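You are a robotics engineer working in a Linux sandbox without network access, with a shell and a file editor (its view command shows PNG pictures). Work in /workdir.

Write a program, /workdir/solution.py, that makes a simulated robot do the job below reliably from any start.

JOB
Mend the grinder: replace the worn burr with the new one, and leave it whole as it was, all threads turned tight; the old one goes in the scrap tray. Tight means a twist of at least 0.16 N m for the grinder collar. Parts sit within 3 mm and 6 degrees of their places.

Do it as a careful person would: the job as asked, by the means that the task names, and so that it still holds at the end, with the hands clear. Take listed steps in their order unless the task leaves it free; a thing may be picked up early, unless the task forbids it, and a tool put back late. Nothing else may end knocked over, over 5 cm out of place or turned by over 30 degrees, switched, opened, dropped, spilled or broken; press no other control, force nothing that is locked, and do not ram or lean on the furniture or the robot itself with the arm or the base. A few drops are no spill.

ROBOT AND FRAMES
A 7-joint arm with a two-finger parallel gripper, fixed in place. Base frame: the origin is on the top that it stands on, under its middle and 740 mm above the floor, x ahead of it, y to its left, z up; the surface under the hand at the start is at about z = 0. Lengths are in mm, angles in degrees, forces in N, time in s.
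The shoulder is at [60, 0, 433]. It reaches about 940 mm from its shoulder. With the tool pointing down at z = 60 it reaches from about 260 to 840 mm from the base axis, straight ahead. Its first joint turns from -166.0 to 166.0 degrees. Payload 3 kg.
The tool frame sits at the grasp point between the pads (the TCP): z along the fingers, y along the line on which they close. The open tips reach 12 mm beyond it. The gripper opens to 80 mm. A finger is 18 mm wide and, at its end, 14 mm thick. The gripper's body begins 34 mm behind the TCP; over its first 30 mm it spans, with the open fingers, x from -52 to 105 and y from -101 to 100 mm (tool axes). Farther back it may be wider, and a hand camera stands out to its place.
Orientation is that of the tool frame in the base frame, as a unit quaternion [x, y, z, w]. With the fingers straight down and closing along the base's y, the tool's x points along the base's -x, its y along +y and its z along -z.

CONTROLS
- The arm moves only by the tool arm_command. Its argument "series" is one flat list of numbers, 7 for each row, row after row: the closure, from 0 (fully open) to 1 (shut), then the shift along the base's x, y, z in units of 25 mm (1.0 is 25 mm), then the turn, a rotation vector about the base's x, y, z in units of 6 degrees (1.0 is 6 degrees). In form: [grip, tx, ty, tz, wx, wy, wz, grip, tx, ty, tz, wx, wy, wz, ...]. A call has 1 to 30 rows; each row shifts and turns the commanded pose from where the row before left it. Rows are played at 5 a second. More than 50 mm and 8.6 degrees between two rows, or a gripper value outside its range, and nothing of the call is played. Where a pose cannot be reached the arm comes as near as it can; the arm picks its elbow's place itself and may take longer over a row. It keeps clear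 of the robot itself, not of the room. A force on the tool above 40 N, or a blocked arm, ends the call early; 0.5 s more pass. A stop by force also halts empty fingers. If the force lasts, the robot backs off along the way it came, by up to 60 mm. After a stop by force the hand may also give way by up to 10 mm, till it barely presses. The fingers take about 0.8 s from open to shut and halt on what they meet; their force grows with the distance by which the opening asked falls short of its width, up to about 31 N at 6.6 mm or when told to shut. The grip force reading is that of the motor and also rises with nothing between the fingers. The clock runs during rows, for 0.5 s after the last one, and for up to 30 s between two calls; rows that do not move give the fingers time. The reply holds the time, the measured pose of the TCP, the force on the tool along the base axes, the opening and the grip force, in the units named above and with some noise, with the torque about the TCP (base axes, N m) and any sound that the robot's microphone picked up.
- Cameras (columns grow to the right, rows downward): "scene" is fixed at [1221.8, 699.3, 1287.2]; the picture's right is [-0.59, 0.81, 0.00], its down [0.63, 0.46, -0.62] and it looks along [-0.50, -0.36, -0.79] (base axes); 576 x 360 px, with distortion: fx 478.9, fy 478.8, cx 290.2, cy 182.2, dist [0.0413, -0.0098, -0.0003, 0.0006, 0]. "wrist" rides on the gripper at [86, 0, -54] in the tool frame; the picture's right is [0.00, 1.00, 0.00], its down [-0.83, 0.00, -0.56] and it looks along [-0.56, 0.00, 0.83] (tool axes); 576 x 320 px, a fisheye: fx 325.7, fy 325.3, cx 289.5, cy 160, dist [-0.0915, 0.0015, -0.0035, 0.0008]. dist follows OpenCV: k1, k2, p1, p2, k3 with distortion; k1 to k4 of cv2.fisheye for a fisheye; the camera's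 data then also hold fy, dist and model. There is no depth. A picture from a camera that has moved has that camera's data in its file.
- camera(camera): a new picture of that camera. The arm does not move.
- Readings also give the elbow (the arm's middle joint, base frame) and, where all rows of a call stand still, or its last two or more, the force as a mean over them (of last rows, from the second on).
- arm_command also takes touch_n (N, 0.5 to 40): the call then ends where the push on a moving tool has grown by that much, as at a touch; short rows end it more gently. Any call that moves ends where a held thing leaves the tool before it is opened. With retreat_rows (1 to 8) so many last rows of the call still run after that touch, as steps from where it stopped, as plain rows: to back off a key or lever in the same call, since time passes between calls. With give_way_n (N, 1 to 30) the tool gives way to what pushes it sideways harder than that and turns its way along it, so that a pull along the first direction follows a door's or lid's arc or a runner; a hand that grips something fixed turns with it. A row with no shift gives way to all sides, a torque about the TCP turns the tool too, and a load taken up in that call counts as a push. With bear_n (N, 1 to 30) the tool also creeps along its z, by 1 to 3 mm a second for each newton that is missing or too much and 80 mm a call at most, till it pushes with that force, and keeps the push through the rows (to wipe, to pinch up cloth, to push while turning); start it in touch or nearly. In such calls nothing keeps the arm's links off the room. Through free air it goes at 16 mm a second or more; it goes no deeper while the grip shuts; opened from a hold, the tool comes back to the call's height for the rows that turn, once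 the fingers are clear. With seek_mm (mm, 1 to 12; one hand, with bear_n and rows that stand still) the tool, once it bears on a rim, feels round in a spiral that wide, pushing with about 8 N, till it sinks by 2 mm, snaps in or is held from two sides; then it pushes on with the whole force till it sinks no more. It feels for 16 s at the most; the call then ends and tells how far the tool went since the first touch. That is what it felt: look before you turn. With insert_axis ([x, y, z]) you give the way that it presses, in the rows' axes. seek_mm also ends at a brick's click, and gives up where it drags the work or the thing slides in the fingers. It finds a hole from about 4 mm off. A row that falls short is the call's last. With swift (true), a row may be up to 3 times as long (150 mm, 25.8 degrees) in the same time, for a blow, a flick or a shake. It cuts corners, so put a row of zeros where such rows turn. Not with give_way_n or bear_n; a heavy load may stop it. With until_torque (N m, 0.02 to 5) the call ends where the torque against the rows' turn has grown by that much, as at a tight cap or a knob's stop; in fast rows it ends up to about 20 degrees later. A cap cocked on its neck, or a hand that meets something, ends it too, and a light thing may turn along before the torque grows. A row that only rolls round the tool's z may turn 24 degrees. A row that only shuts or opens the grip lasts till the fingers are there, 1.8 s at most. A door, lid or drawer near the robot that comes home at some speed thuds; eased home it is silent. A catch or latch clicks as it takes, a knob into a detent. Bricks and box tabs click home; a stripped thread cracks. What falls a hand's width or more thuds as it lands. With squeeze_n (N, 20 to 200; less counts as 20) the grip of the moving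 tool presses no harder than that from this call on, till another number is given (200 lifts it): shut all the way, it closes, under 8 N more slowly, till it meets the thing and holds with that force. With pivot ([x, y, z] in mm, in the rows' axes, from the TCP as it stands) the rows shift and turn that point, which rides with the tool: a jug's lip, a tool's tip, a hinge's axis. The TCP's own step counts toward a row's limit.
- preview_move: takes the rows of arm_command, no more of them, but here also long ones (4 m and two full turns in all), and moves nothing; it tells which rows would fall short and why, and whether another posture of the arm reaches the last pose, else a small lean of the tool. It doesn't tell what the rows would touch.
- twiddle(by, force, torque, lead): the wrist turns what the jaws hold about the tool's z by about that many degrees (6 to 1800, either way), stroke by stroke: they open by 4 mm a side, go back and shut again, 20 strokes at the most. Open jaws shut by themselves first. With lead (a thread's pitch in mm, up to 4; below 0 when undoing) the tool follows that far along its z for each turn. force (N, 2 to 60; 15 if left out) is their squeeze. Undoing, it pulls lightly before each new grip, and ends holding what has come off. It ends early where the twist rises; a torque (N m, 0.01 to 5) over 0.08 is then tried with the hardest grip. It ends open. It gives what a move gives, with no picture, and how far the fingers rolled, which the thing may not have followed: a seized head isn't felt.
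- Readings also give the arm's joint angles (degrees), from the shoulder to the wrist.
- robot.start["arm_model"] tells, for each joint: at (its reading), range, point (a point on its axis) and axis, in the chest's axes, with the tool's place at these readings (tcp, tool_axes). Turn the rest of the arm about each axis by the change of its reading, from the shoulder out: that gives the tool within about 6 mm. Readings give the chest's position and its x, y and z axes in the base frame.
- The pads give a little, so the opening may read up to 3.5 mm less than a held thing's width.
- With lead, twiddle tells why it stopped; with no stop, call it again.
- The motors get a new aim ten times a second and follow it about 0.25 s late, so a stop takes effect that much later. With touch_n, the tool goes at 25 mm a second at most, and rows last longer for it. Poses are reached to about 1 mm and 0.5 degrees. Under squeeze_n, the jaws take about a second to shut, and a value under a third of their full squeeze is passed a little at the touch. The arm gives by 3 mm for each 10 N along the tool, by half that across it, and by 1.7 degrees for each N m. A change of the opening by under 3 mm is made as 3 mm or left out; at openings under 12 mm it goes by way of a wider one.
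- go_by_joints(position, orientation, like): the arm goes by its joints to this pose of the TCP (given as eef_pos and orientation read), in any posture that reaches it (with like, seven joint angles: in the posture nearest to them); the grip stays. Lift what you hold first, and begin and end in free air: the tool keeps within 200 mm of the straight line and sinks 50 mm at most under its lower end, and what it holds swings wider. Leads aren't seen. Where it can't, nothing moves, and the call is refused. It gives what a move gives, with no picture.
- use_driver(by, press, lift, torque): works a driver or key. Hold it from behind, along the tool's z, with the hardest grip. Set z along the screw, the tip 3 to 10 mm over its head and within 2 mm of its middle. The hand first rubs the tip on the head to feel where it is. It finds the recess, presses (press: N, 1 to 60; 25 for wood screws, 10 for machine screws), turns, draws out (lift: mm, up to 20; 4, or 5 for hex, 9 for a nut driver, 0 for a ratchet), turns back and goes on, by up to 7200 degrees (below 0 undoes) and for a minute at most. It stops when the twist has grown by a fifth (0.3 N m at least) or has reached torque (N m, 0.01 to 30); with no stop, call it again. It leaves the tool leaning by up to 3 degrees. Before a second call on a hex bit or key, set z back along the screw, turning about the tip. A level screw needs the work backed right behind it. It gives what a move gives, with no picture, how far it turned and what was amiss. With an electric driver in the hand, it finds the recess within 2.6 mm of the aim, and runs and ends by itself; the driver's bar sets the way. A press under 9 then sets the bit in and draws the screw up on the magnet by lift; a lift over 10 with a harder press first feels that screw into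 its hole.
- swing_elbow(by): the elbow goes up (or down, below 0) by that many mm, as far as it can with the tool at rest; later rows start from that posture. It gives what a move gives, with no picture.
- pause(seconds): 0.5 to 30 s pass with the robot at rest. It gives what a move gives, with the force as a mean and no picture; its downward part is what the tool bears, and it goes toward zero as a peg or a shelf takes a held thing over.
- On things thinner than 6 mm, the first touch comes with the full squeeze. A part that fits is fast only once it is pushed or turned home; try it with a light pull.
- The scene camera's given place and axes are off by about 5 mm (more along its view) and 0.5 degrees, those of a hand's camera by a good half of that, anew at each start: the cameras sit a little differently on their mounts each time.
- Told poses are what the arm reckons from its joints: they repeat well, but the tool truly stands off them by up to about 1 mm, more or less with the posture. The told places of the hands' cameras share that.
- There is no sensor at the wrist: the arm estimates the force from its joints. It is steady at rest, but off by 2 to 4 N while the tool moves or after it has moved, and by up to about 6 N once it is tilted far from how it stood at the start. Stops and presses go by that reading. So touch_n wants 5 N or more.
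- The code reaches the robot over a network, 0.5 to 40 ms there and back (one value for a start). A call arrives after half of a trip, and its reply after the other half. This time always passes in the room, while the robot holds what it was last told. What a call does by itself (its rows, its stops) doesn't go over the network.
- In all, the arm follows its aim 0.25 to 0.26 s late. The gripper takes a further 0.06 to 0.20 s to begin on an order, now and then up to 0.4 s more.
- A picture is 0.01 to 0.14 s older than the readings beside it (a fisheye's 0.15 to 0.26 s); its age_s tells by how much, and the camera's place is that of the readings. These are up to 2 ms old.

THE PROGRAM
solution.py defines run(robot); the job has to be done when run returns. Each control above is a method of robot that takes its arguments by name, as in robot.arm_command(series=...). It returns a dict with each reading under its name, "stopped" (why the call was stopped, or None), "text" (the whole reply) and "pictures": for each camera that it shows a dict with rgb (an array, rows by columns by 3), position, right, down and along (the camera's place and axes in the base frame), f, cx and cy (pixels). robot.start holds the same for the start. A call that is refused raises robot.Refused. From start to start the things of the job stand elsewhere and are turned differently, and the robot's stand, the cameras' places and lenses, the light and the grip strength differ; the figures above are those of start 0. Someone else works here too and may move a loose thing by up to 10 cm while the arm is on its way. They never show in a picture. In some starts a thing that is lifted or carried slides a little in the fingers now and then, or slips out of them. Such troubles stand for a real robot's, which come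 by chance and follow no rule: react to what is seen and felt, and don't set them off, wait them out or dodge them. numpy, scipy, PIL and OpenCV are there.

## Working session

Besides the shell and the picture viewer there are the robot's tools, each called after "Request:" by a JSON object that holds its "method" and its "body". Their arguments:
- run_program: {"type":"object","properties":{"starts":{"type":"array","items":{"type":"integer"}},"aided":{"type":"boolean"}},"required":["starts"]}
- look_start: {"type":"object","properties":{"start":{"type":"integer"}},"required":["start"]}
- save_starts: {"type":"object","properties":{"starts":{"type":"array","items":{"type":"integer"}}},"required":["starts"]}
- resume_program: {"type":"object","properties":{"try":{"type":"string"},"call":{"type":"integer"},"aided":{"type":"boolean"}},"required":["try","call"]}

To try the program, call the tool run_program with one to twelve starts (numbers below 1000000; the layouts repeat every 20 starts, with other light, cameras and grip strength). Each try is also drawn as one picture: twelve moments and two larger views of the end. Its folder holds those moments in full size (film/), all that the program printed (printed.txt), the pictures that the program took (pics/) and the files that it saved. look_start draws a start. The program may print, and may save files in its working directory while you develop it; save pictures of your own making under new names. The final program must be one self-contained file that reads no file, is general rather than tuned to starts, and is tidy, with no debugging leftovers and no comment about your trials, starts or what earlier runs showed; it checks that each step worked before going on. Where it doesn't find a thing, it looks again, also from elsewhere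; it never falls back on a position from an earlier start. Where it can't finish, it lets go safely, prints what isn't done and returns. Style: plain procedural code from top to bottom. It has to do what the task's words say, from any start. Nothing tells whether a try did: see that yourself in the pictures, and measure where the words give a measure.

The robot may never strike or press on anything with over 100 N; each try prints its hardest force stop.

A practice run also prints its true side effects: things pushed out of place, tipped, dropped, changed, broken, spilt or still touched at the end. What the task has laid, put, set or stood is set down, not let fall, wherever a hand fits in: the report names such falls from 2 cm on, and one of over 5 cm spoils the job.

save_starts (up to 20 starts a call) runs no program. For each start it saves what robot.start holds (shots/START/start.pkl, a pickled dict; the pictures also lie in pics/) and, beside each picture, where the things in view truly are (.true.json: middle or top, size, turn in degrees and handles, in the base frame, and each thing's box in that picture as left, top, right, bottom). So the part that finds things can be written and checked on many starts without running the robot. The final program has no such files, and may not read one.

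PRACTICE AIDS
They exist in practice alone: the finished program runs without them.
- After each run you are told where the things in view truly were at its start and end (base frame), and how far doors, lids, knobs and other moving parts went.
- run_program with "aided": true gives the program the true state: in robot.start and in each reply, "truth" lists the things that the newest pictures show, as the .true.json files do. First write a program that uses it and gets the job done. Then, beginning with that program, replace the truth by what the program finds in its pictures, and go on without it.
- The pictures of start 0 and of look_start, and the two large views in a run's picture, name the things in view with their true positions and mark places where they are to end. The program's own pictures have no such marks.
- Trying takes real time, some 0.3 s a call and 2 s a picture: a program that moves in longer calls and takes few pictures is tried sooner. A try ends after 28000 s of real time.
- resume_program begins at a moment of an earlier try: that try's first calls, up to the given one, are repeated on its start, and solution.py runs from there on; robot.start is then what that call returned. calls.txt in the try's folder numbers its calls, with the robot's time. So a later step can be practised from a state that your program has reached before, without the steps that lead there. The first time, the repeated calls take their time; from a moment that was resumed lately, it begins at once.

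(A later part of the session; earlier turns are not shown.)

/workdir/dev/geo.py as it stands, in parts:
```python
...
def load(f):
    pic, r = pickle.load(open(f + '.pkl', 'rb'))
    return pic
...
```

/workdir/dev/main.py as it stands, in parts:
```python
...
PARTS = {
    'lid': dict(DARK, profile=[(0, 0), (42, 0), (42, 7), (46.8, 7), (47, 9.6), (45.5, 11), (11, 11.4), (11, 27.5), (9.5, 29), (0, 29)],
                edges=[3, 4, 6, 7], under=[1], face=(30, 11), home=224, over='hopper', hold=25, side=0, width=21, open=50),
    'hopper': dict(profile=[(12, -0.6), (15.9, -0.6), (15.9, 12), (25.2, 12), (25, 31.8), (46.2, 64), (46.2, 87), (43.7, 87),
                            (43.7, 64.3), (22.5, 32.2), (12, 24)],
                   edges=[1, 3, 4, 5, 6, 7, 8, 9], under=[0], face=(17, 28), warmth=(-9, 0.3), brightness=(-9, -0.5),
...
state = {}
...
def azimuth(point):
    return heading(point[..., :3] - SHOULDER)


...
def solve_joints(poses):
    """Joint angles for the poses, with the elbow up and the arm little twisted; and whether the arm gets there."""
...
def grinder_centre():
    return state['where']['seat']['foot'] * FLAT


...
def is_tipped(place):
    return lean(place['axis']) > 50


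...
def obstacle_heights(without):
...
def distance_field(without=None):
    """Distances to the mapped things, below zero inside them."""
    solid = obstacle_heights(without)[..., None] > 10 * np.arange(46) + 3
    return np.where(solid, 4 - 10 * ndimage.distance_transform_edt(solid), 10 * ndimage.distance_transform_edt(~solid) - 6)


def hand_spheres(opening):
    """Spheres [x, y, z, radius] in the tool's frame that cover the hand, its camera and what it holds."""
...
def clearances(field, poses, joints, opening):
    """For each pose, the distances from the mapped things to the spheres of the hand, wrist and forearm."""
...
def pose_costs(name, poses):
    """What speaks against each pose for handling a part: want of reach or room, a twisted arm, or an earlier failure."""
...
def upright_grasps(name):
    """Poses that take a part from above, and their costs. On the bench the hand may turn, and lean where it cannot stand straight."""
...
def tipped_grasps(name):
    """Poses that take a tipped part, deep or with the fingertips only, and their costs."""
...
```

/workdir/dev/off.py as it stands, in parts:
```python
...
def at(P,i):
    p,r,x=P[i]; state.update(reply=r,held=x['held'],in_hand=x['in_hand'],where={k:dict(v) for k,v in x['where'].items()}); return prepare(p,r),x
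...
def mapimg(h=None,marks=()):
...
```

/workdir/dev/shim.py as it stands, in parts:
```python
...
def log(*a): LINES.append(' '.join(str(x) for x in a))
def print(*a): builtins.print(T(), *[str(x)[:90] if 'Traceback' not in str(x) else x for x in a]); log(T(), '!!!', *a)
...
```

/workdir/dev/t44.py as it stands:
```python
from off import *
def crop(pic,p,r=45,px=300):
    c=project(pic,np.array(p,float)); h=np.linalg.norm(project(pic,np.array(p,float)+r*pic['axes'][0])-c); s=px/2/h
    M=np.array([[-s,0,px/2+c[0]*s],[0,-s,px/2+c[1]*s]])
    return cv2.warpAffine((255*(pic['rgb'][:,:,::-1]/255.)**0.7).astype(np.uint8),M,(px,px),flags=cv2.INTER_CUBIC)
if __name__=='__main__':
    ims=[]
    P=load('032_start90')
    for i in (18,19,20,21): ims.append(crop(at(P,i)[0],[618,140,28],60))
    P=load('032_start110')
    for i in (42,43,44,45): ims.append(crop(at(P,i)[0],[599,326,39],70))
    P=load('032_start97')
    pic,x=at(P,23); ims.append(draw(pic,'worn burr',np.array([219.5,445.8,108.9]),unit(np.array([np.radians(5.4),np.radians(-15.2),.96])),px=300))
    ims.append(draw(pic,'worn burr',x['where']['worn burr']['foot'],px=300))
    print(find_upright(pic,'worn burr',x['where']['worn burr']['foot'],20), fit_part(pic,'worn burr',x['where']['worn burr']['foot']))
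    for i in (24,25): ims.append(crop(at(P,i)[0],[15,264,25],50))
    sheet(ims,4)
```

```bash
cd /workdir/dev; sed -n 920,1360p main.py
```

```text
            fits = [find_upright(pic, name, place['foot'] * FLAT + z * UP, span) for z in levels]
        fit = best_fit([fit for fit in fits if fit and plausible(name, fit)])
        if fit:
            return fit
    return None


def search(robot, name):
    """Looks for a part from four sides: first where it is expected, then from high over the grinder."""
    fits, middle = [], middle_of(name, state['where'][name])
    for point, height, least in ((middle, 240, 0.65), (grinder_centre(), SURVEY_HEIGHT, 0.55)):
        pics = [look_from(robot, overview_pose(point, min(point[2] + height, SURVEY_HEIGHT), turn)) for turn in (90, 5, -75, 170)]
        fits.append(find_anyhow(pics, name, point, height))
        if best_fit(fits, least):
            return best_fit(fits)
    raise Stuck(f'the {name} was not found')


def hand_choices(place, pitches):
    """Yaws and pitches that the hand may take at a part on the bench, and what speaks against each."""
    yaws, pitches = np.reshape(np.meshgrid([place['yaw'], *azimuth(place['foot']) + np.arange(-105, 196, 15)], pitches), (2, -1))
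    turns = np.abs(yaws - place['yaw'])
    return yaws, pitches, 3 * (turns > 0) + 0.03 * turns + 14 * (pitches != 0) + 0.5 * np.abs(pitches)


def upright_grasps(name):
    """Poses that take a part from above, and their costs. On the bench the hand may turn, and lean where it cannot stand straight."""
    part, place, poses = PARTS[name], state['where'][name], []
    yaws, pitches, costs = ([state['yaw']], [0], 0) if in_grinder(place) else hand_choices(place, (0, 12, -12, 24, -24, 36, -36))
    for yaw, pitch in zip(yaws, pitches):
        turn = turn_between(UP, place['axis']) * orientation([0, 0, 0, yaw, pitch, 0])
        point = place['foot'] + place['axis'] * (part['hold'] + 0.11 * abs(pitch)) + turn.apply([0, part['side'], 0])
        poses.append(make_pose(point, turn, yaw))
    return np.array(poses), np.array(costs)


def across_grasp(name, yaw, pitch):
    """The pose that takes a tipped part across its diameter, towards the end that is nearer to the hand."""
    place, turn = state['where'][name], orientation([0, 0, 0, yaw, pitch, 0])
    (radius, height), axis, (closing, fingers) = size(name), place['axis'], turn.apply(np.eye(3)[1:])
    point = middle_of(name, place) - height / 4 * (fingers @ axis) * axis - (radius - 24) * fingers
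    point[2] = max(point[2], 14 + 0.1 * abs(pitch))
    return make_pose(point, turn_between(closing, closing - (closing @ axis) * axis) * turn, yaw)


def tipped_grasps(name):
    """Poses that take a tipped part, deep or with the fingertips only, and their costs."""
    place, poses, costs = state['where'][name], [], []
    for yaw, pitch, cost in zip(*hand_choices(place, (0, 14, -14, 28, -28, 42))):
        if abs(orientation([0, 0, 0, yaw, 0, 0]).apply([0, 1, 0]) @ place['axis']) < 0.15:
            pose = across_grasp(name, yaw, pitch)
            poses += [pose, backed(pose, min(11, pose[2] - 12))]
            costs += [cost, cost + 12]
    return np.array(poses), np.array(costs)


def choose_grasp(name):
    poses, costs = tipped_grasps(name) if is_tipped(state['where'][name]) else upright_grasps(name)
    return poses[choose_pose(name, poses, costs)]


def stand_up(robot):
    """Tips the lying hopper back onto its foot by pushing the top of its rim with the shut fingers."""
    place = state['where']['hopper']
    foot, ahead = place['foot'] * FLAT, unit(place['axis'] * FLAT)
    place.update(foot=foot - 10 * ahead, axis=UP)
    yaws, pitches, costs = hand_choices(place, (0, 12, -12, 24, -24))
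    paths = np.array([[[*foot + x * ahead + z * UP, yaw, pitch, 0] for x, z in STAND_UP_PATH] for yaw, pitch in zip(yaws, pitches)])
    costs += pose_costs('hopper', paths[:, -1]) + 12 * np.abs(np.sin(np.radians(yaws - heading(ahead))))
    path = paths[choose_pose('hopper', paths[:, 0], costs)]
    state['closure'] = 1
    travel(robot, backed(path[0], HOVER))
    if not move(robot, *path, step=4, touch_n=7):
        raise Setback('the hand met something at the lying hopper')
    back_off(robot, HOVER)


def locate(robot, name):
    """Finds a part from close above and returns its place. A hopper that has tipped over is stood up first."""
    place = state['where'][name]
    if place['lost']:
        place.update(search(robot, name), lost=False)
    for _ in range(5):
        if is_tipped(place) and name == 'hopper' and place['axis'][2] > 0:
            stand_up(robot)
        elif is_tipped(place) and name in ('lid', 'hopper') and place['axis'][2] < -0.5:
            raise Stuck(f'the {name} lies upside down')
        expected = place['foot']
        pic = look_from(robot, backed(choose_grasp(name), 72))
        place.update(recognise(pic, name, 130) or search(robot, name))
        if np.linalg.norm(place['foot'] - expected) < 12:
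            return place
    raise Setback(f'the {name} was not seen clearly')


def locate_in_grinder(robot, name):
    """Finds a part that sits in the grinder; the rest of the grinder has moved along with it."""
    others = [place for other, place in state['where'].items() if other != name and in_grinder(place)]
    before = state['where'][name]['foot']
    shift = (locate(robot, name)['foot'] - before) * FLAT
    for place in others:
        place['foot'] = place['foot'] + shift


def is_seated(name, height):
    place, support = state['where'][name], state['where'][PARTS[name]['over']]
    return abs(place['foot'][2] - height) < 2.5 and lean(place['axis']) < 4 and apart(place['foot'], support['foot']) < 3


# ---------------------------------------------------------------- taking and leaving a part

def reach_round(robot, name, pose):
    """Brings the open fingers down round a part."""
    state['closure'] = 1 - PARTS[name]['open'] / 80
    travel(robot, backed(pose, 32))
    if not move(robot, backed(pose, 32), pose, step=4, touch_n=7) and np.linalg.norm(measured_pose()[:3] - pose[:3]) > 3:
        raise Setback(f'the fingers met something beside the {name}')


def close_on(robot, name):
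    part, place = PARTS[name], state['where'][name]
    if not max(part['width'] - 4, 0.5) < set_opening(robot, 0) < part['width'] + 4:
        set_opening(robot, part['open'])
        raise Setback(f'the fingers did not close on the {name}')
    record_grip(place['foot'], place['axis'])


def unscrew(robot, pose):
    """Turns the collar back stroke by stroke, pulling lightly, until it lifts off its thread."""
    stroke = 160
    start = pose + [0, 0, 2, -stroke / 2, 0, 0]
    for _ in range(10):
        set_opening(robot, 80)
        move(robot, start, rest=1)
        move(robot, start, rest=1)
        set_opening(robot, 0)
        record_grip(pose[:3] * FLAT + (resting_height('collar') - 0.5) * UP, UP)
        if not move(robot, measured_pose() + [0, 0, stroke / 360 * THREAD_PITCH + 1, stroke, 0, 0]):
            break
        if rise(robot, 8, step=1.5, touch_n=8):
            state['screwed'] = False
            return
    set_opening(robot, 80)
    raise Setback('the collar did not come off its thread')


def lift(robot, name):
    state['in_hand'][:, 1] = -PARTS[name]['side'], 0
    state['held'] = name
    for force in (12, 25):
        if rise(robot, 22, step=4, touch_n=force):
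            rise(robot, HOVER - 22, step=8)
            return
    state['held'] = None
    set_opening(robot, PARTS[name]['open'])
    raise Setback(f'the {name} did not come free')


def pick_up(robot, name):
    place = state['where'][name]
    if in_grinder(place) and not place['fell']:
        locate_in_grinder(robot, name)
    else:
        locate(robot, name)
    pose = choose_grasp(name)
    reach_round(robot, name, pose)
    close_on(robot, name)
    if name == 'collar' and state['screwed']:
        unscrew(robot, pose)
    lift(robot, name)


def check_grip(robot):
    """Measures in a picture how the part sits in the fingers. Seen end on, a shift shows, but not a slide along it or a turn."""
    name, pic = state['held'], take_picture(robot)
    foot, axis = held_place()
    fit = fit_part([pic], name, foot, axis, (1.5, 0.7, 0, 0, 0, 0), (5, 3, 2), pic['tool'])
    if abs(unit(camera_frame(pic)[0] - pic['tcp']) @ axis) < 0.86:
        starts = [(pic['tool'] @ [x, 0, z], Rotation.from_rotvec(pic['tool'][:, 1] * turn, degrees=True))
                  for x, z in ((0, 0), (0, 5), (0, 10), (0, 15), (-5, 4), (5, 4)) for turn in (0, -9, 9, -18, 18)]
        slid = best_fit([fit_part([pic], name, pic['tcp'] + shift + turn.apply(foot - pic['tcp']), turn.apply(axis),
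                                  (3, 0.7, 3, 0.7, 5, 0), (8, 5, 3, 2), pic['tool']) for shift, turn in starts])
        if slid['match'] > fit['match'] + 0.08:
            fit = slid
    if fit['match'] > 0.5:
        record_grip(fit['foot'], fit['axis'])


def resting_poses(feet, yaws, tilt=0):
    """The poses of the tool that stand the held part on the feet, upright or with a tilt towards the camera."""
    name, (foot, axis) = state['held'], state['in_hand']
    tilted = Rotation.from_euler('Y', -tilt, degrees=True).apply(UP)
    turn = turn_between(DOWN.apply(axis), tilted) * DOWN
    poses = make_pose(np.zeros(3), turn, 0) + np.array(yaws)[..., None] * np.eye(6)[3]
    poses[..., :3] = feet + (depth(name, tilted) - depth(name, UP)) * UP - orientation(poses).apply(foot)
    return poses


def lower(robot, foot, yaw, tilt=0, shifts=(0, 0), leeway=8):
    """Lowers the held part onto foot, trying the small shifts until it is borne at most leeway too high."""
    name, place = state['held'], state['where'][state['held']]
    for shift in shifts:
        travel(robot, resting_poses(foot + HOVER * UP, yaw, tilt))
        check_grip(robot)
        pose = resting_poses(foot + shift, yaw, tilt)
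        above = shifted(pose, 18 * UP)
        if move(robot, shifted(pose, HOVER * UP), above, step=4, rest=2, touch_n=7):
            if move(robot, above, shifted(pose, -(6 + leeway) * UP), step=2, touch_n=6) or not state['reply']['stopped']:
                break
            if measured_pose()[2] < pose[2] + leeway:
                place['foot'], place['axis'] = held_place() if tilt else (foot, UP)
                place.update(yaw=yaw, fell=False, lost=tilt != 0)
                return
        rise(robot, pose[2] + HOVER - measured_pose()[2], step=6)
    raise Setback(f'the {name} did not go down into its place')


def release(robot):
    name, state['held'] = state['held'], None
    set_opening(robot, PARTS[name]['open'])
    back_off(robot, 30)


def regrip(robot, yaw, pitch):
    """Takes a part that has just been laid down with the hand at another pitch. The fingers stay round it, so that it cannot roll away."""
    name, state['held'] = state['held'], None
    set_opening(robot, PARTS[name]['width'] + 10)
    if not move(robot, across_grasp(name, yaw, pitch), turn=3, rest=1, touch_n=10):
        raise Setback(f'the hand met something as it swung round the {name}')
    close_on(robot, name)
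    lift(robot, name)


def choose_spot(feet, costs, tilt=0, pitch=0):
    """Of the given feet, the best for setting down the held part and taking it again with the hand at this pitch; and the yaw there."""
    turns = np.arange(-90, 181, 30)
    yaws = (azimuth(feet)[:, None] + turns).ravel()
    feet, costs = np.repeat(feet, len(turns), 0), np.repeat(costs, len(turns)) + 0.03 * np.abs(yaws - state['yaw'])
    poses = resting_poses(feet, yaws, tilt)
    if abs(poses[0, 4] - pitch) > 6:
        costs += pose_costs(state['held'], poses * [1, 1, 1, 1, 0, 0] + [0, 0, 0.12 * abs(pitch), 0, pitch, 0])
    best = choose_pose(state['held'], poses, costs)
    return feet[best], yaws[best]


def bare_spots(name):
    """Spots on the bench where a part is out of the way of the other things, and what speaks against each."""
    grid, tray = state['grid'], state['tray']['middle']
    radius, height = size(name)
    bare = 10 * ndimage.distance_transform_edt((obstacle_heights(name) == 0) & (apart(grid, tray) > 70))
    distance, reach = apart(grid, grinder_centre()), apart(grid, SHOULDER)
    fit = (bare > radius + 15) & (state['inland'] > radius + 45) & (distance > radius + 110) & (distance < 350) & (reach > 330) & (reach < 740)
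    fit[::2] = fit[:, ::2] = False
    if not fit.any():
        raise Stuck(f'there is no room to put the {name} down')
    feet = grid[fit]
    costs = 0.03 * distance[fit] + 0.2 * np.maximum(radius + 80 - state['inland'][fit], 0) + 0.1 * np.maximum(420 - reach[fit], 0)
    for other in (tray, *(place['foot'] for other, place in state['where'].items() if other != name)):
        costs += 0.2 * np.maximum((200 if height > 60 else 130) - apart(feet, other), 0)
    if abs(held_tilt()) > 6:
        costs += 0.5 * np.maximum(130 - bare[fit], 0)
    return feet, costs


def park(robot):
    """Stands the held part on a bare spot.

    A part that was taken tipped is first laid down and taken again with a leaning hand, which turns it in the fingers bit by bit,
    until leaning the other way tilts it so little that it settles on its foot.
    """
    name = state['held']
    for _ in range(4):
        if abs(held_tilt()) <= 62:
            tilt = held_tilt() - np.clip(held_tilt(), -36, 36)
            lower(robot, *choose_spot(*bare_spots(name), tilt), tilt)
            return release(robot)
        tilt = max(90 * round((held_tilt() - 15) / 90), held_tilt() - 51)
        pitch = 0 if held_tilt() - tilt > 40 else 33 if tilt == -90 else -33
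        foot, yaw = choose_spot(*bare_spots(name), tilt, pitch)
        lower(robot, foot, yaw, tilt)
        regrip(robot, yaw, pitch)
    raise Setback(f'the {name} could not be turned upright')


# ---------------------------------------------------------------- the steps of the job

def stands_on_bench(place):
    return abs(place['foot'][2]) < 3 and lean(place['axis']) < 6


def take_straight(robot, name):
    """Takes a part, and sets it down and takes it again until it sits straight in the fingers."""
    for regrips in range(4):
        if not state['held']:
            pick_up(robot, name)
        if abs(held_tilt()) < (6 if regrips < 2 else 30):
            return
        park(robot)
    raise Setback(f'the {name} could not be taken straight')


def put_aside(robot, name):
    if not state['held']:
        pick_up(robot, name)
    park(robot)
    if not stands_on_bench(locate(robot, name)):
        raise Setback(f'the {name} does not stand on the bench')


def locate_tray(robot):
    """Finds the tray from above and returns its middle."""
    for height, turn in ((190, 45), (190, 135), (300, -45), (300, 90), (SURVEY_HEIGHT, 5), (SURVEY_HEIGHT, 170)):
        near = state['tray']['middle']
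        found = find_tray(look_from(robot, overview_pose(near, height, turn)), near, 300)
        if found:
            state['tray'] = found
            if found['shown'] > 0.8:
                return found['middle']
    raise Setback('the scrap tray was not seen')


def in_tray(robot, name):
    spot, pic = middle_of(name, locate(robot, name)) * FLAT, take_picture(robot)
    return apart(spot, state['tray']['middle']) < 70 and share(pic, is_yellow(pic), spot + circle(30, TRAY_FLOOR, 40)) > 0.3


def scrap(robot, name):
    """Sets a part down in the tray. One that has slipped into a corner of it, where the fingers cannot get at it, stays there."""
    if len(state['failed']) > 3 and not state['held'] and in_tray(robot, name):
        return
    take_straight(robot, name)
    shifts = np.vstack([np.zeros(3), circle(12, 0, 6)])
    lower(robot, *choose_spot(locate_tray(robot) + shifts, apart(shifts, shifts[0])))
    release(robot)
    if not in_tray(robot, name):
        raise Setback(f'the {name} is not in the tray')


def build_in(robot, name):
    place, over = state['where'][name], PARTS[name]['over']
    if state['held']:
        park(robot)
    elif place['fell'] or in_grinder(place):
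        locate(robot, name)
        if is_seated(name, resting_height(name)) and not place['fell']:
            return
        if place['foot'][2] > GRINDER_TOP - 10:
            put_aside(robot, name)
    locate_in_grinder(robot, over)
    take_straight(robot, name)
    foot = state['where'][over]['foot'] * FLAT + resting_height(name) * UP
    lower(robot, foot, state['yaw'], shifts=(0, 0, *circle(1.3, 0, 5)), leeway=2.2)
    release(robot)
    locate(robot, name)
    if not is_seated(name, resting_height(name)):
        raise Setback(f'the {name} does not sit right')


def feels_tight(robot):
    """Turns the collar on in small steps and tells whether it then bears the tightening torque at rest."""
    set_opening(robot, 0)
    slack = note(robot.pause(seconds=0.5))['ft_torque'][2]
    for _ in range(40):
        move(robot, measured_pose() - [0, 0, 0, 0.5, 0, 0], rest=2)
        if state['reply']['ft_torque'][2] - slack > TIGHT_TORQUE:
            return True
    return False


def tighten(robot, name):
    place = state['where'][name]
    locate_in_grinder(robot, name)
    reach_round(robot, name, shifted(choose_grasp(name), -2 * UP))
    close_on(robot, name)
    state['screwed'] = True
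    for _ in range(4):
        if 'twist' in note(robot.twiddle(by=1400, force=30, lead=THREAD_PITCH, torque=TIGHT_TORQUE))['text']:
            break
    set_opening(robot, 80)
    place['foot'] = place['foot'] * FLAT + PARTS[name]['home'] * UP
    move(robot, choose_grasp(name), rest=2)
    tight = feels_tight(robot)
    set_opening(robot, 80)
    back_off(robot, 30)
    locate_in_grinder(robot, name)
    if not tight or not is_seated(name, PARTS[name]['home']):
        raise Setback(f'the {name} is not tight')


def persist(robot, step, *names):
    """Repeats a step after each setback, avoiding the poses that have led to one."""
    state.update(failed=[], chosen=None)
    for _ in range(10):
        try:
            return step(robot, *names)
        except Setback as setback:
            reason = str(setback)
            print(f'{reason}; trying again')
            if state['chosen'] is not None:
                state['failed'].append(state['chosen'])
            try:
                back_off(robot, 30)
            except Setback:
                pass
    raise Stuck(reason)


def let_go(robot):
    """Sets down what the hand still holds, on a bare spot if it can, else on whatever lies under it."""
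    try:
        persist(robot, park)
    except Stuck:
        name, state['held'] = state['held'], None
        upright = within_reach(measured_pose()[None] * [1, 1, 1, 1, 0, 0])[0][0]
        move(robot, upright, upright * [1, 1, 0, 1, 1, 1], step=4, touch_n=6)
        if name and state['reply']['stopped']:
            set_opening(robot, PARTS[name]['open'])


def run(robot):
    state.clear()
    state.update(reply=robot.start, arm=robot.start['arm_model'], wood={}, held=None, closure=0, screwed=True)
    steps = [('put the lid aside', put_aside, 'lid'),
             ('put the hopper aside', put_aside, 'hopper'),
             ('unscrew the collar', put_aside, 'collar'),
             ('put the ring aside', put_aside, 'ring'),
             ('scrap the worn burr', scrap, 'worn burr'),
             ('put in the new burr', build_in, 'new burr'),
             ('put back the ring', build_in, 'ring'),
             ('put back the collar', build_in, 'collar'),
             ('tighten the collar', tighten, 'collar'),
             ('put back the hopper', build_in, 'hopper'),
             ('put back the lid', build_in, 'lid')]
    try:
        persist(robot, survey)
        while steps:
            persist(robot, *steps[0][1:])
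            steps.pop(0)
        print('The grinder is mended.')
    except (Stuck, robot.Refused) as reason:
        print(f'Giving up: {reason}. Not done:', ', '.join(step[0] for step in steps))
```

```bash
cd /workdir/dev; cat shim.py | head -120; ls ../runs/049_start4 ../runs/049_start4/film; sed -n 395,440p ../runs/049_start4/calls.txt | cut -c1-220
```

```text
# ======== development logging ========
import pickle, time, traceback, functools
np.set_printoptions(precision=1, suppress=True, linewidth=200)
LOG = dict(pics=[], truth={}, calls=0)
NAMES = {'lid': 'hopper lid', 'hopper': 'bean hopper', 'collar': 'grinder collar', 'ring': 'pressure ring', 'worn burr': 'worn burr', 'new burr': 'new burr'}
USUAL = ('time','eef_pos','orientation','contact_force','ft_torque','opening','finger_force','joint angles','elbow','chest position','chest axes',"joints allow a turn about the tool's z of",'mean force','hardest press of base, trunk or arm so far','stops so far')
import builtins
LINES = []
def log(*a): LINES.append(' '.join(str(x) for x in a))
def print(*a): builtins.print(T(), *[str(x)[:90] if 'Traceback' not in str(x) else x for x in a]); log(T(), '!!!', *a)
def T(): return '[%d %.0fs]' % (LOG['calls'], state['reply']['time'])
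def true_of(name):
    t = LOG['truth'].get(NAMES.get(name))
    return '' if not t else 'TRUE %s z%s tilt %s' % (t['centre'][:2], t['foot_top_z'], t['tilt'])
class Spy:
    def __init__(self, robot): self.robot = robot; self.start = robot.start; self.Refused = robot.Refused
    def __getattr__(self, key):
        def call(**kw):
            before = state['reply']['joint angles']
            try: r = getattr(self.robot, key)(**kw)
            except self.Refused as e:
                log('   ', T(), key, 'REFUSED', e); raise
            if key == 'go_by_joints' and max(abs(before[2]), abs(before[4]), abs(r['joint angles'][2])) > 22: log('   ', T(), 'straighten', np.round(before), np.round(r['joint angles']))
            LOG['calls'] += 1
            if key == 'camera': LOG['truth'] = {t['name']: t for t in r.get('truth', []) if 'centre' in t}
            elif key != 'preview_move':
                extra = [l[:150] for l in r['text'].split('\n') if l.split(':')[0] not in USUAL and l.strip()]
                extra = [l for l in extra if 'changed by as much as was asked' not in l]
                if extra: log('   ', T(), key, r['eef_pos'], 'op', r['opening'], 'F', r['contact_force'], extra)
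            return r
        return call
def wrap(name, after):
    inner = globals()[name]
    def outer(*a, **k):
        r = inner(*a, **k); after(r, *a, **k); return r
    globals()[name] = outer
def fmt(f): return 'None' if not f else '%s lean %s m %.2f' % (f['foot'], np.degrees(f['axis'][:2]), f.get('match', -1))
def _pic(pic, robot, camera='wrist'):
    LOG['pics'].append(({k: v for k, v in pic.items() if k not in ('light', 'tint')}, {k: v for k, v in state['reply'].items() if k not in ('pictures', 'truth', 'text')},
                        dict(call=LOG['calls'], truth=LOG['truth'], held=state['held'], in_hand=state.get('in_hand'), where={k: dict(v) for k, v in state.get('where', {}).items()})))
wrap('take_picture', _pic)
wrap('recognise', lambda r, pic, name, half: log(T(), 'pic', len(LOG['pics']) - 1, 'see', name, fmt(r), true_of(name)))
wrap('survey', lambda r, robot: log(T(), 'survey mount', state['mount'], 'G', grinder_centre(), 'tray', state['tray']['middle'], 'burr', fmt(state['where']['new burr']), state['reply']['joint angles']))
wrap('close_on', lambda r, robot, name: log(T(), 'grip', name, measured_pose(), 'err', 'op', state['reply']['opening'], 'j', np.round(state['reply']['joint angles'])))
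_check = check_grip
def check_grip(robot):
    before = state['in_hand'].copy(); _check(robot)
    log(T(), 'pic', len(LOG['pics']) - 1, 'held', state['held'], state['in_hand'][0], np.degrees(state['in_hand'][1][:2]), 'change', state['in_hand'][0] - before[0], 'at', held_place()[0], true_of(state['held']))
_move = move
def move(robot, *w, **k):
    r = _move(robot, *w, **k)
    if k.get('touch_n') == 6: log(T(), '   down', r, measured_pose()[:3] - w[0][:3] + 18 * UP, 'F', state['reply']['contact_force'], w[-1], np.round(state['reply']['joint angles']))
    elif not r: log(T(), '   stop', k, measured_pose() - w[-1])
    return r
wrap('feels_tight', lambda r, robot: log(T(), 'tight', r, state['reply']['ft_torque'], measured_pose()[3] - state['yaw']))
wrap('stand_up', lambda r, robot: log(T(), 'stood up', state['chosen'], np.round(state['reply']['joint angles'])))
wrap('find_tray', lambda r, pic, near, half: half == 300 and log(T(), 'tray', r and (r['middle'], r['shown'])))
_run = run
def run(robot):
    t = time.time()
    try:
        _run(Spy(robot))
    except Exception:
        print(traceback.format_exc())
    print('real %.0f s, cpu %.0f' % (time.time() - t, time.process_time()))
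    open('log.txt', 'w').write('\n'.join(LINES) + '\n')
    pickle.dump((LOG['pics'], {k: v for k, v in state.items() if k != 'reply'}), open('log.pkl', 'wb'))
wrap('search', lambda r, robot, name: log(T(), 'pic', len(LOG['pics']) - 1, 'search', name, fmt(r), 'tilt %.0f' % lean(r['axis']), true_of(name)))
../runs/049_start4:
calls.txt
film
film.png
log.pkl
log.txt
pics
printed.txt
solution.py

../runs/049_start4/film:
00_0s.png
01_31s.png
02_52s.png
03_88s.png
04_128s.png
05_169s.png
06_252s.png
07_357s.png
08_523s.png
09_751s.png
10_834s.png
11_937s.png
395 792.7 s camera
396 795.5 s arm_command
397 797.2 s arm_command
398 797.2 s camera
399 800.6 s arm_command
400 802.4 s arm_command
401 802.4 s camera
402 804.0 s arm_command
403 806.1 s arm_command
404 807.4 s arm_command
405 811.0 s arm_command
406 812.0 s go_by_joints
407 812.9 s arm_command
408 812.9 s camera
409 815.9 s arm_command
410 816.8 s arm_command
411 816.8 s camera
412 818.4 s arm_command
413 820.0 s arm_command
414 821.4 s arm_command
415 825.0 s arm_command
416 825.9 s arm_command
417 825.9 s camera
418 829.2 s arm_command
419 830.1 s arm_command
420 830.2 s camera
421 831.8 s arm_command
422 833.8 s arm_command
423 835.1 s arm_command
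424 838.6 s arm_command
425 839.5 s go_by_joints
426 840.4 s arm_command
427 840.4 s camera
428 843.0 s arm_command
429 844.1 s go_by_joints
430 846.3 s arm_command
431 846.3 s camera
432 848.1 s arm_command
433 849.8 s arm_command
434 851.7 s arm_command
435 853.1 s arm_command
436 857.1 s arm_command
437 858.2 s go_by_joints
438 859.2 s arm_command
439 859.2 s camera
440 862.5 s arm_command
```

```bash
cd /workdir/dev; cat > t80.py <<'E'
import pickle,sys,numpy as np
np.set_printoptions(precision=1,suppress=True,linewidth=200)
pics,st=pickle.load(open('../runs/%s/log.pkl'%sys.argv[1],'rb'))
for i in map(int,sys.argv[2:]):
    p,r,m=pics[i]
    print(i,r['eef_pos'],r['orientation'],r['joint angles'])
print({k:v['foot'] for k,v in st['where'].items()})
print(np.array(st['failed']))
E
python3 t80.py 049_start4 59 60 62 64 66 68; cat t61.py; grep -n "422 832s" ../runs/049_start4/log.txt | cut -c1-600
```

```text
59 [305.2, 253.2, 86.0] [0.797, -0.604, -0.001, 0.0] [46.0, 25.7, 1.7, 158.6, 7.7, -4.3, -65.9]
60 [237.9, 295.4, 87.0] [-0.497, 0.868, 0.001, -0.001] [58.3, 25.2, 0.5, 159.9, 0.3, -5.1, -1.0]
62 [238.2, 297.5, 86.5] [-0.492, 0.871, 0.002, 0.0] [58.8, 25.4, 2.6, 159.5, 10.2, -5.1, -8.0]
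64 [237.2, 296.9, 87.0] [-0.494, 0.869, 0.0, 0.001] [59.5, 25.3, 1.4, 159.8, 7.4, -5.2, -5.8]
66 [241.4, 282.1, 85.8] [0.785, -0.611, -0.082, -0.064] [89.8, 28.0, -21.0, 150.1, 112.4, 17.4, -144.2]
68 [237.5, 296.7, 87.1] [-0.492, 0.87, 0.0, -0.001] [59.4, 25.3, 3.2, 159.4, 15.3, -4.8, -11.9]
{'lid': array([365.3, 633.7,   0. ]), 'hopper': array([245.5, 713.1,   0. ]), 'collar': array([335.4, 561.2,   0. ]), 'ring': array([237.5, 296.8,   0. ]), 'worn burr': array([480.1, 524.7,   4. ]), 'new burr': array([275.3, 402.5, 105. ]), 'seat': array([275.1, 402.6, 105. ])}
[[305.1 253.2  15.   75.9   0.    0. ]
 [237.6 297.2  15.   59.1   0.    0. ]
 [237.3 296.6  15.   59.1   0.    0. ]
 [237.4 296.9  15.   59.1   0.    0. ]
 [237.5 296.2  16.3 104.1 -12.    0. ]
 [237.5 296.6  15.   59.1   0.    0. ]
 [237.5 296.9  16.3 104.1 -12.    0. ]
 [237.4 297.   15.   59.2   0.    0. ]
 [237.3 297.1  16.3 104.2 -12.   -0. ]
 [237.5 296.8  15.   59.1   0.    0. ]]
from off import *
from t44 import crop
import sys
P,S=pickle.load(open(f'../runs/{sys.argv[1]}/log.pkl','rb')); state.update(S)
sheet([cv2.resize(at(P,i)[0]['rgb'][::-1,::-1,::-1],None,fx=.7,fy=.7) for i in map(int,sys.argv[2:])],3)
102:    [422 832s] arm_command [237.6, 296.6, 55.7] op 65.8 F [1.1, -1.0, -0.7] ['stopped in row 8: the force on the tool passed its limit at 40 N (the readings are from after the stop); the commanded pose is now the measured one']
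```

View /workdir/runs/049_start4/film/10_834s.png

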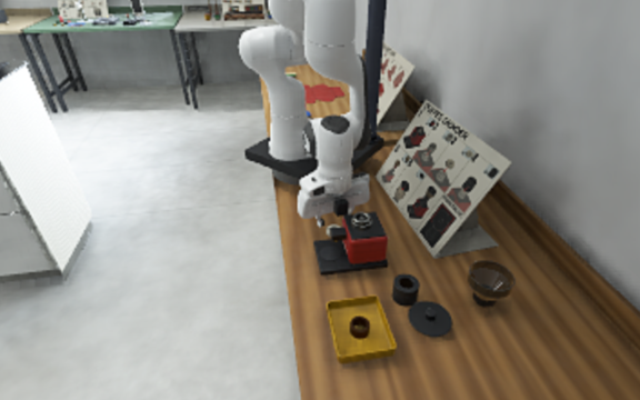

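```bash
cd /workdir/dev; cat t74.py; cat off.py | head -40; diff <(sed -n '/^def pose_costs/,/^def choose_pose/p' main_v37.py) <(sed -n '/^def pose_costs/,/^def choose_pose/p' main.py); grep -n "HAND_BODY" main_v37.py; sed -n '/^HAND_BODY/,/^ARM_SPH/p' main_v37.py
```

```text
from off import *
P,S=pickle.load(open('../runs/047_start129/log.pkl','rb')); state.update(S)
ims=[]
for i,tilt,pitch in ((5,180,-33),(6,97,0)):
    pic,x=at(P,i); state['failed']=[]; name='ring'
    feet,c0=bare_spots(name)
    turns=np.arange(-90,181,30); yaws=(azimuth(feet)[:,None]+turns).ravel(); F=np.repeat(feet,10,0); c0=np.repeat(c0,10)
    poses=resting_poses(F,yaws,tilt); p2=poses*[1,1,1,1,0,0]+[0,0,0.12*abs(pitch),0,pitch,0]
    c1,c2=pose_costs(name,poses),pose_costs(name,p2); tot=c0+c1+c2+0.03*np.abs(yaws-state['yaw'])
    lean_p=p2 if pitch else poses
    j,ok=solve_joints(lean_p); cl=clearances(distance_field(name),lean_p,j,66); sp=hand_spheres(66)
    for b in np.argsort(tot)[:8]:
        k=cl[b].argmin()
        print(F[b,:2],'y%.0f'%(yaws[b]-azimuth(F[b])),'c %.0f %.0f %.0f'%(c0[b],c1[b],c2[b]),'room %.0f'%cl[b,k],sp[k] if k<len(sp) else k-len(sp),np.round(j[b]).astype(int))
    print()
im=mapimg(obstacle_heights(name),[(f,3,(0,150,0)) for f in feet]+[(np.array([496,-369]),20,(255,0,255))])
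cv2.imwrite('/workdir/pics/m1.png',cv2.resize(im,None,fx=1.6,fy=1.6,interpolation=cv2.INTER_NEAREST))
import pickle,sys,glob,time
from main import *
import main
np.set_printoptions(precision=1, suppress=True, linewidth=200)
def load(run):
    P,S=pickle.load(open(glob.glob(f'../runs/{run}/log.pkl')[0],'rb')); state.update(S); state['wood']={}; state['arm']=pickle.load(open('../shots/0/start.pkl','rb'))['arm_model']; prepare(*P[0][:2]); prepare(*P[1][:2]); return P
def at(P,i):
    p,r,x=P[i]; state.update(reply=r,held=x['held'],in_hand=x['in_hand'],where={k:dict(v) for k,v in x['where'].items()}); return prepare(p,r),x
def draw(pic,name,foot,axis=UP,px=400,pad=15):
    axes,eye=part_frame(pic,foot,axis); P,T,tag=outline(name,eye); W=P@axes+foot; uv=project(pic,W); hid=behind_fingers(pic,W)
    c=(uv.min(0)+uv.max(0))/2; h=(uv.max(0)-uv.min(0)).max()/2+pad; scale=px/2/h
    M=np.array([[-scale,0,px/2+c[0]*scale],[0,-scale,px/2+c[1]*scale]])
    im=cv2.warpAffine((255*(pic['rgb'][:,:,::-1]/255.)**0.7).astype(np.uint8),M,(px,px),flags=cv2.INTER_CUBIC)
    for p,hh in zip(uv@M[:,:2].T+M[:,2],hid): cv2.circle(im,(int(p[0]*8),int(p[1]*8)),8,(0,0,255) if hh else (0,255,0),-1,cv2.LINE_AA,3)
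    return im
def sheet(ims,cols,f='/workdir/pics/m1.png'):
    ims=list(ims)
    while len(ims)%cols: ims.append(ims[0]*0)
    cv2.imwrite(f,np.vstack([np.hstack(ims[i:i+cols]) for i in range(0,len(ims),cols)]))
def mapimg(h=None,marks=()):
    h=state['heights'] if h is None else h
    im=cv2.applyColorMap(np.uint8(np.clip(h/300*255,0,255)),cv2.COLORMAP_JET); im[(h==0)]=(200,200,200); im[(state['inland']==0)&(h==0)]=(90,90,90)
    im=cv2.resize(im,None,fx=3,fy=3,interpolation=cv2.INTER_NEAREST); o=state['grid'][0,0]
    px=lambda p:(int((p[0]-o[0])*.3+1),int((p[1]-o[1])*.3+1))
    for r in (300,720): cv2.circle(im,px(SHOULDER),int(r*.3),(0,0,0),1)
    for p,r,c in marks: cv2.circle(im,px(p),int(r*.3),c,1)
    return im[::-1].copy()
5c5
<     costs = np.where(reached & solve_joints(poses + HOVER * np.eye(6)[2])[1] & (lowest > 5), 0, np.inf)
---
>     costs = np.where(reached & solve_joints(poses + HOVER * np.eye(6)[2])[1] & (lowest > 2), 0, np.inf)
10a11
>     costs += 2 * np.maximum(25 - wrist_bend(joints), 0) * (np.abs(poses[:, 4]) > 15)
18:HAND_BODY = np.array([(x, y, z) for x in (-52, -10, 35) for y in range(-100, 101, 25) for z in (-34, -100)]
615:    spheres = [(*point, 0) for point in HAND_BODY]
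778:    lowest = (poses[:, None, 2] + orientation(poses).as_matrix()[:, 2] @ HAND_BODY.T).min(1)
1102:        if lift + turn.apply(HAND_BODY - foot)[:, 2].min() > 6:
HAND_BODY = np.array([(x, y, z) for x in (-52, -10, 35) for y in range(-100, 101, 25) for z in (-34, -100)]
                     + [(x, y, z) for x in (70, 105) for y in (-35, 0, 35) for z in (-34, -80)])
ARM_SPHERES = np.array([(0, 0, 55), (0, 80, 55), (-75, 80, 45), (-150, 50, 55), (-230, 0, 65)])  # along joints 5 and 6; radius
```

```bash
cd /workdir/dev; cat > t81.py <<'E'
from off import *
P=load(sys.argv[1]); pic,x=at(P,int(sys.argv[2])); name=sys.argv[3]; state['failed']=[]
state['where'][name].update({k:v for k,v in pickle.load(open(f'../runs/{sys.argv[1]}/log.pkl','rb'))[1]['where'][name].items()} if len(sys.argv)>4 else {})
place=state['where'][name]; print(place, grinder_centre())
poses,c0=tipped_grasps(name) if is_tipped(place) else upright_grasps(name)
c1=pose_costs(name,poses); j,ok=solve_joints(poses); cl=clearances(distance_field(name),poses,j,PARTS[name]['open']); sp=hand_spheres(PARTS[name]['open'])
for b in np.argsort(c0+c1)[:16]:
    k=cl[b].argmin()
    print('y%.0f p%.0f'%(poses[b,3]-azimuth(poses[b]),poses[b,4]),'c %.0f %.0f'%(c0[b],c1[b]),'room %.0f'%cl[b,k],sp[k] if k<len(sp) else k-len(sp),np.round(j[b]).astype(int))
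im=mapimg(obstacle_heights(name),[(place['foot'],23,(255,0,255))])
cv2.imwrite('/workdir/pics/m1.png',cv2.resize(im,None,fx=2,fy=2,interpolation=cv2.INTER_NEAREST))
E
python3 t81.py 049_start4 62 ring
```

```text
{'foot': array([237.6, 297.2,   0. ]), 'axis': array([0., 0., 1.]), 'yaw': np.float64(75.94539045304387), 'fell': False, 'lost': np.False_, 'match': np.float64(0.9139344504095375)} [275.3 402.3   0. ]
y0 p0 c 4 144 room -5 [-52.   0. -43.   0.] [ 59  42   0 152   0 -14   0]
y15 p0 c 3 190 room -9 [-52. -35. -43.   0.] [ 59  42   0 152   0 -14 -15]
y17 p0 c 0 196 room -10 [-52. -35. -43.   0.] [ 59  42   0 152   0 -14 -17]
y45 p-12 c 24 191 room -8 [-52. -35. -43.   0.] [ 40  46  10 155  -6 -27 -52]
y-15 p0 c 4 219 room -12 [-52.  35. -43.   0.] [ 59  42   0 152   0 -14  15]
y30 p0 c 3 237 room -14 [-52. -35. -43.   0.] [ 59  42   0 152   0 -14 -30]
y45 p0 c 4 279 room -15 [-52. -35. -43.   0.] [ 59  42   0 152   0 -14 -45]
y-30 p0 c 4 285 room -16 [-52.  35. -43.   0.] [ 59  42   0 152   0 -14  30]
y0 p12 c 24 296 room -17 [-52.   0. -70.   0.] [ 59  39   0 147   0   6   0]
y15 p12 c 23 310 room -16 [-52. -35. -43.   0.] [ 65  39  -4 148   0   5 -12]
y135 p12 c 27 308 room -17 [  24. -100.  -37.    0.] [  78   46  -10  155    6  -27 -128]
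y17 p12 c 20 321 room -18 [-52. -35. -43.   0.] [ 66  39  -4 148   0   5 -13]
y-45 p-12 c 25 334 room -20 [-30. 100. -37.   0.] [ 78  46 -10 155   6 -27  52]
y60 p-24 c 30 336 room -10 [ -30. -100.  -37.    0.] [ 13  53  24 154 -12 -25 -80]
y60 p-12 c 24 343 room -18 [-30. -75. -37.   0.] [ 36  45  13 154  -7 -22 -68]
y-15 p12 c 24 355 room -24 [-52.  35. -70.   0.] [ 53  39   4 148   0   5  12]
```

View /workdir/pics/m1.png

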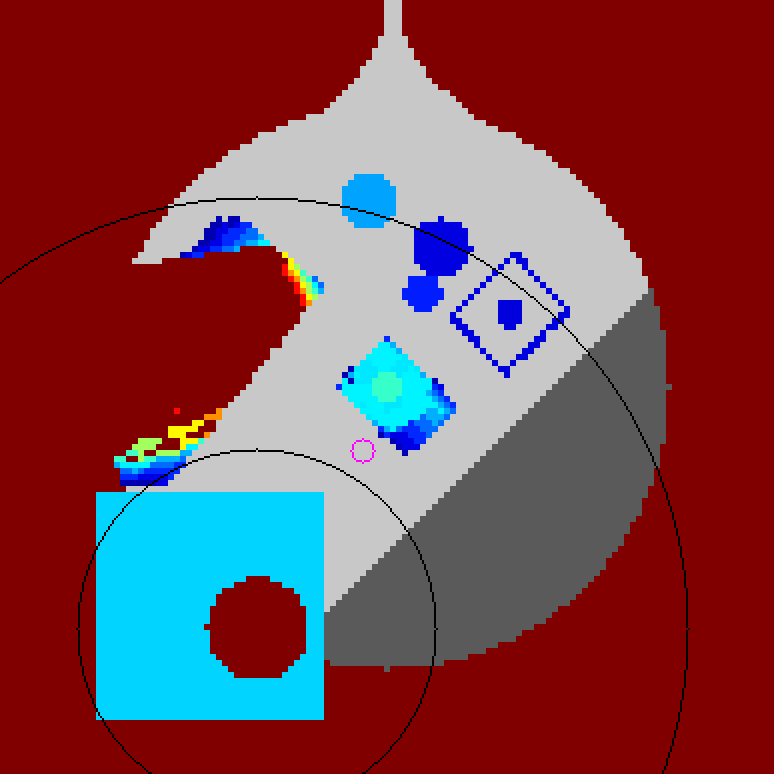

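```bash
cd /workdir/dev; grep -v straighten ../runs/049_start6/log.txt | cut -c1-190 | sed 's/  */ /g' | sed -n '14,62p'
```

```text
[91 141s] stop {'step': 1.5, 'touch_n': 8} [ 0. 0. -8. -0.2 -0. -0. ]
[97 156s] stop {'step': 1.5, 'touch_n': 8} [ 0. 0. -8. 0. 0. 0.]
[103 170s] stop {'step': 1.5, 'touch_n': 8} [ 0. 0. -8. 0. 0. 0.]
[109 184s] stop {'step': 1.5, 'touch_n': 8} [ 0. 0. -8. -0.1 0. 0. ]
[115 199s] stop {'step': 1.5, 'touch_n': 8} [ 0. 0. -8. -0.2 -0.1 -0. ]
[121 213s] stop {'step': 1.5, 'touch_n': 8} [ 0. 0. -8. 0.2 -0. 0. ]
[134 238s] staged drop collar tilt 73 [261.5 488.2 0. ]
[137 253s] !!! the collar was dropped on purpose; trying again
[154 280s] pic 21 search collar [311. 558.8 47.6] lean [-0.1 0.5] m 0.78 tilt 179 
[160 325s] pic 22 see collar [311.3 558.9 47.2] lean [0.3 0.3] m 0.70 
[164 331s] grip collar [311.6 558.9 40. 35.9 13.9 0. ] err op 58.0 j [60. 55. 5. 95. 3. 43. 25.]
[171 345s] pic 23 held collar [ 2. 0.1 -7. ] [-14.1 0. ] change [ 0.1 0.1 -0. ] at [481.9 337.9 84.6] TRUE [481.0, 338.0] z[37.0, 84.0] tilt 180
[173 351s] down False [0.5 0.5 0.3] F [-0.7, 0.5, 2.2] [481.3 338.3 25.8 188.7 14.3 -0. ] [ 51. 46. -13. 126. -22. -4. -125.]
[176 357s] grip collar [484.7 338.6 38.7 189.1 -32.9 -0.2] err op 57.6 j [ 15. 58. 21. 96. -6. 60. -152.]
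[184 376s] pic 24 held collar [-6.3 0. -5.3] [29.7 0.1] change [0.5 0. 0.6] at [341.5 678.3 72.2] TRUE [320.0, 687.0] z[28.0, 110.0] tilt 96
[186 382s] down False [-0.2 0.6 -1.3] F [-0.5, -0.6, 1.8] [334.1 681.2 21.7 -22.3 52.5 0.1] [45. 89. 28. 42. 23. 69. 60.]
[189 389s] grip collar [320. 688.2 34.2 -22.3 0.2 -0.2] err op 56.7 j [70. 70. -2. 67. 3. 44. 90.]
[197 404s] pic 25 held collar [-23.3 0. 1.6] [56.9 0. ] change [0. 0. 0.] at [480.9 338.3 67.1] TRUE [490.0, 326.0] z[23.0, 107.0] tilt 84
[199 410s] down False [1.2 0.5 3.8] F [0.5, -0.2, 0.9] [495.9 320.3 19.1 128.7 6.3 0. ] [ 44. 46. -7. 121. -6. 14. -83.]
[202 416s] grip collar [502.4 313.7 37.1 128.4 -32.8 0.1] err op 56.9 j [ -7. 56. 33. 115. 7. 27. -118.]
[209 431s] pic 26 held collar [-24.4 0. 20.9] [48.1 0. ] change [0. 0. 0.] at [340.9 677.5 47.5] TRUE [332.0, 681.0] z[24.0, 97.0] tilt 21
[211 435s] down False [-0.1 0.8 8.7] F [-0.6, -1.2, 2.3] [334.6 681.1 27.5 -22.5 36. 0. ] [48. 75. 21. 61. 19. 54. 66.]
[215 439s] pic 27 held collar [-24.4 0. 20.9] [48.1 0. ] change [0. 0. 0.] at [341.3 677.7 48.2] TRUE [332.0, 681.0] z[25.0, 97.0] tilt 21
[217 443s] down False [-0. 0.3 8.7] F [-0.4, -0.7, 1.5] [334.6 681.1 27.5 -22.5 36. 0. ] [48. 75. 21. 61. 19. 55. 66.]
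[218 445s] !!! the collar did not go down into its place; trying again
[222 449s] pic 28 held collar [-24.4 0. 20.9] [48.1 0. ] change [0. 0. 0.] at [341.1 678.6 48.6] TRUE [332.0, 682.0] z[25.0, 98.0] tilt 21
[224 453s] down False [-0.3 0.7 9. ] F [-0.8, -1.6, 1.8] [334.6 681.1 27.5 -22.5 36. 0. ] [48. 75. 21. 61. 18. 54. 65.]
[228 457s] pic 29 held collar [-24.4 0. 20.9] [48.1 0. ] change [0. 0. 0.] at [341.9 678.3 48. ] TRUE [332.0, 682.0] z[25.0, 97.0] tilt 21
[230 462s] down False [-0.2 0.5 8.9] F [0.2, -0.5, 2.0] [334.6 681.1 27.5 -22.5 36. 0. ] [49. 75. 20. 61. 19. 55. 66.]
[231 463s] !!! the collar did not go down into its place; trying again
[236 471s] pic 30 held collar [-24.4 0. 20.9] [48.1 0. ] change [0. 0. 0.] at [361.7 499.1 48. ] TRUE [352.0, 494.0] z[25.0, 97.0] tilt 21
[238 476s] down False [ 1.2 -0.2 8.5] F [-0.1, 0.1, 1.5] [355. 494.6 27.5 28.8 36. 0. ] [49. 60. 7. 83. 9. 70. 20.]
[242 479s] pic 31 held collar [-24.4 0. 20.9] [48.1 0. ] change [0. 0. 0.] at [362. 497.8 48.2] TRUE [353.0, 493.0] z[25.0, 97.0] tilt 20
[244 484s] down False [0.6 0.3 8.2] F [0.0, -1.2, 1.9] [355. 494.6 27.5 28.8 36. 0. ] [48. 60. 8. 83. 8. 71. 20.]
[245 485s] !!! the collar did not go down into its place; trying again
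[249 492s] pic 32 held collar [-24.4 0. 20.9] [48.1 0. ] change [0. 0. 0.] at [481.3 338.1 48.6] TRUE [473.0, 332.0] z[25.0, 98.0] tilt 20
[251 497s] down False [0.9 0.6 8.5] F [-0.9, -0.3, 1.0] [475.7 333.5 27.5 38.7 36. 0. ] [37. 55. 2. 92. -2. 69. 1.]
[255 500s] pic 33 held collar [-24.4 0. 20.9] [48.1 0. ] change [0. 0. 0.] at [481.7 338.8 47.7] TRUE [473.0, 333.0] z[25.0, 97.0] tilt 20
[257 505s] down False [0.7 0.4 8.3] F [0.1, 0.4, 2.7] [475.7 333.5 27.5 38.7 36. 0. ] [36. 55. 2. 92. -2. 69. 1.]
[258 506s] !!! the collar did not go down into its place; trying again
[264 518s] pic 34 held collar [-24.4 0. 20.9] [48.1 0. ] change [0. 0. 0.] at [341.1 678.5 48. ] TRUE [331.0, 682.0] z[19.0, 91.0] tilt 21
[266 522s] down False [ 0.4 0. 14.8] F [0.1, -1.3, 2.6] [334.6 681.1 27.5 -22.5 36. 0. ] [48. 74. 21. 62. 18. 54. 66.]
[270 525s] pic 35 held collar [-24.4 0. 20.9] [48.1 0. ] change [0. 0. 0.] at [342. 679.1 48.8] TRUE [332.0, 683.0] z[19.0, 92.0] tilt 21
[272 529s] down False [ 0.7 1.1 14.6] F [-1.2, -1.6, 2.5] [334.6 681.1 27.5 -22.5 36. 0. ] [48. 74. 21. 62. 18. 55. 66.]
[273 530s] !!! the collar did not go down into its place; trying again
[278 538s] pic 36 held collar [-24.4 0. 20.9] [48.1 0. ] change [0. 0. 0.] at [361.4 498.1 48.5] TRUE [352.0, 493.0] z[19.0, 91.0] tilt 21
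[280 542s] down False [ 0.3 0.3 14.8] F [-0.9, -1.6, 1.9] [355. 494.6 27.5 28.8 36. 0. ] [48. 59. 8. 84. 9. 70. 20.]
[284 546s] pic 37 held collar [-24.4 0. 20.9] [48.1 0. ] change [0. 0. 0.] at [361. 498.8 48.7] TRUE [351.0, 494.0] z[20.0, 92.0] tilt 20
[286 550s] down False [ 0.5 -0.1 14.5] F [-0.8, -0.4, 1.6] [355. 494.6 27.5 28.8 36. 0. ] [48. 59. 8. 84. 8. 71. 20.]
```

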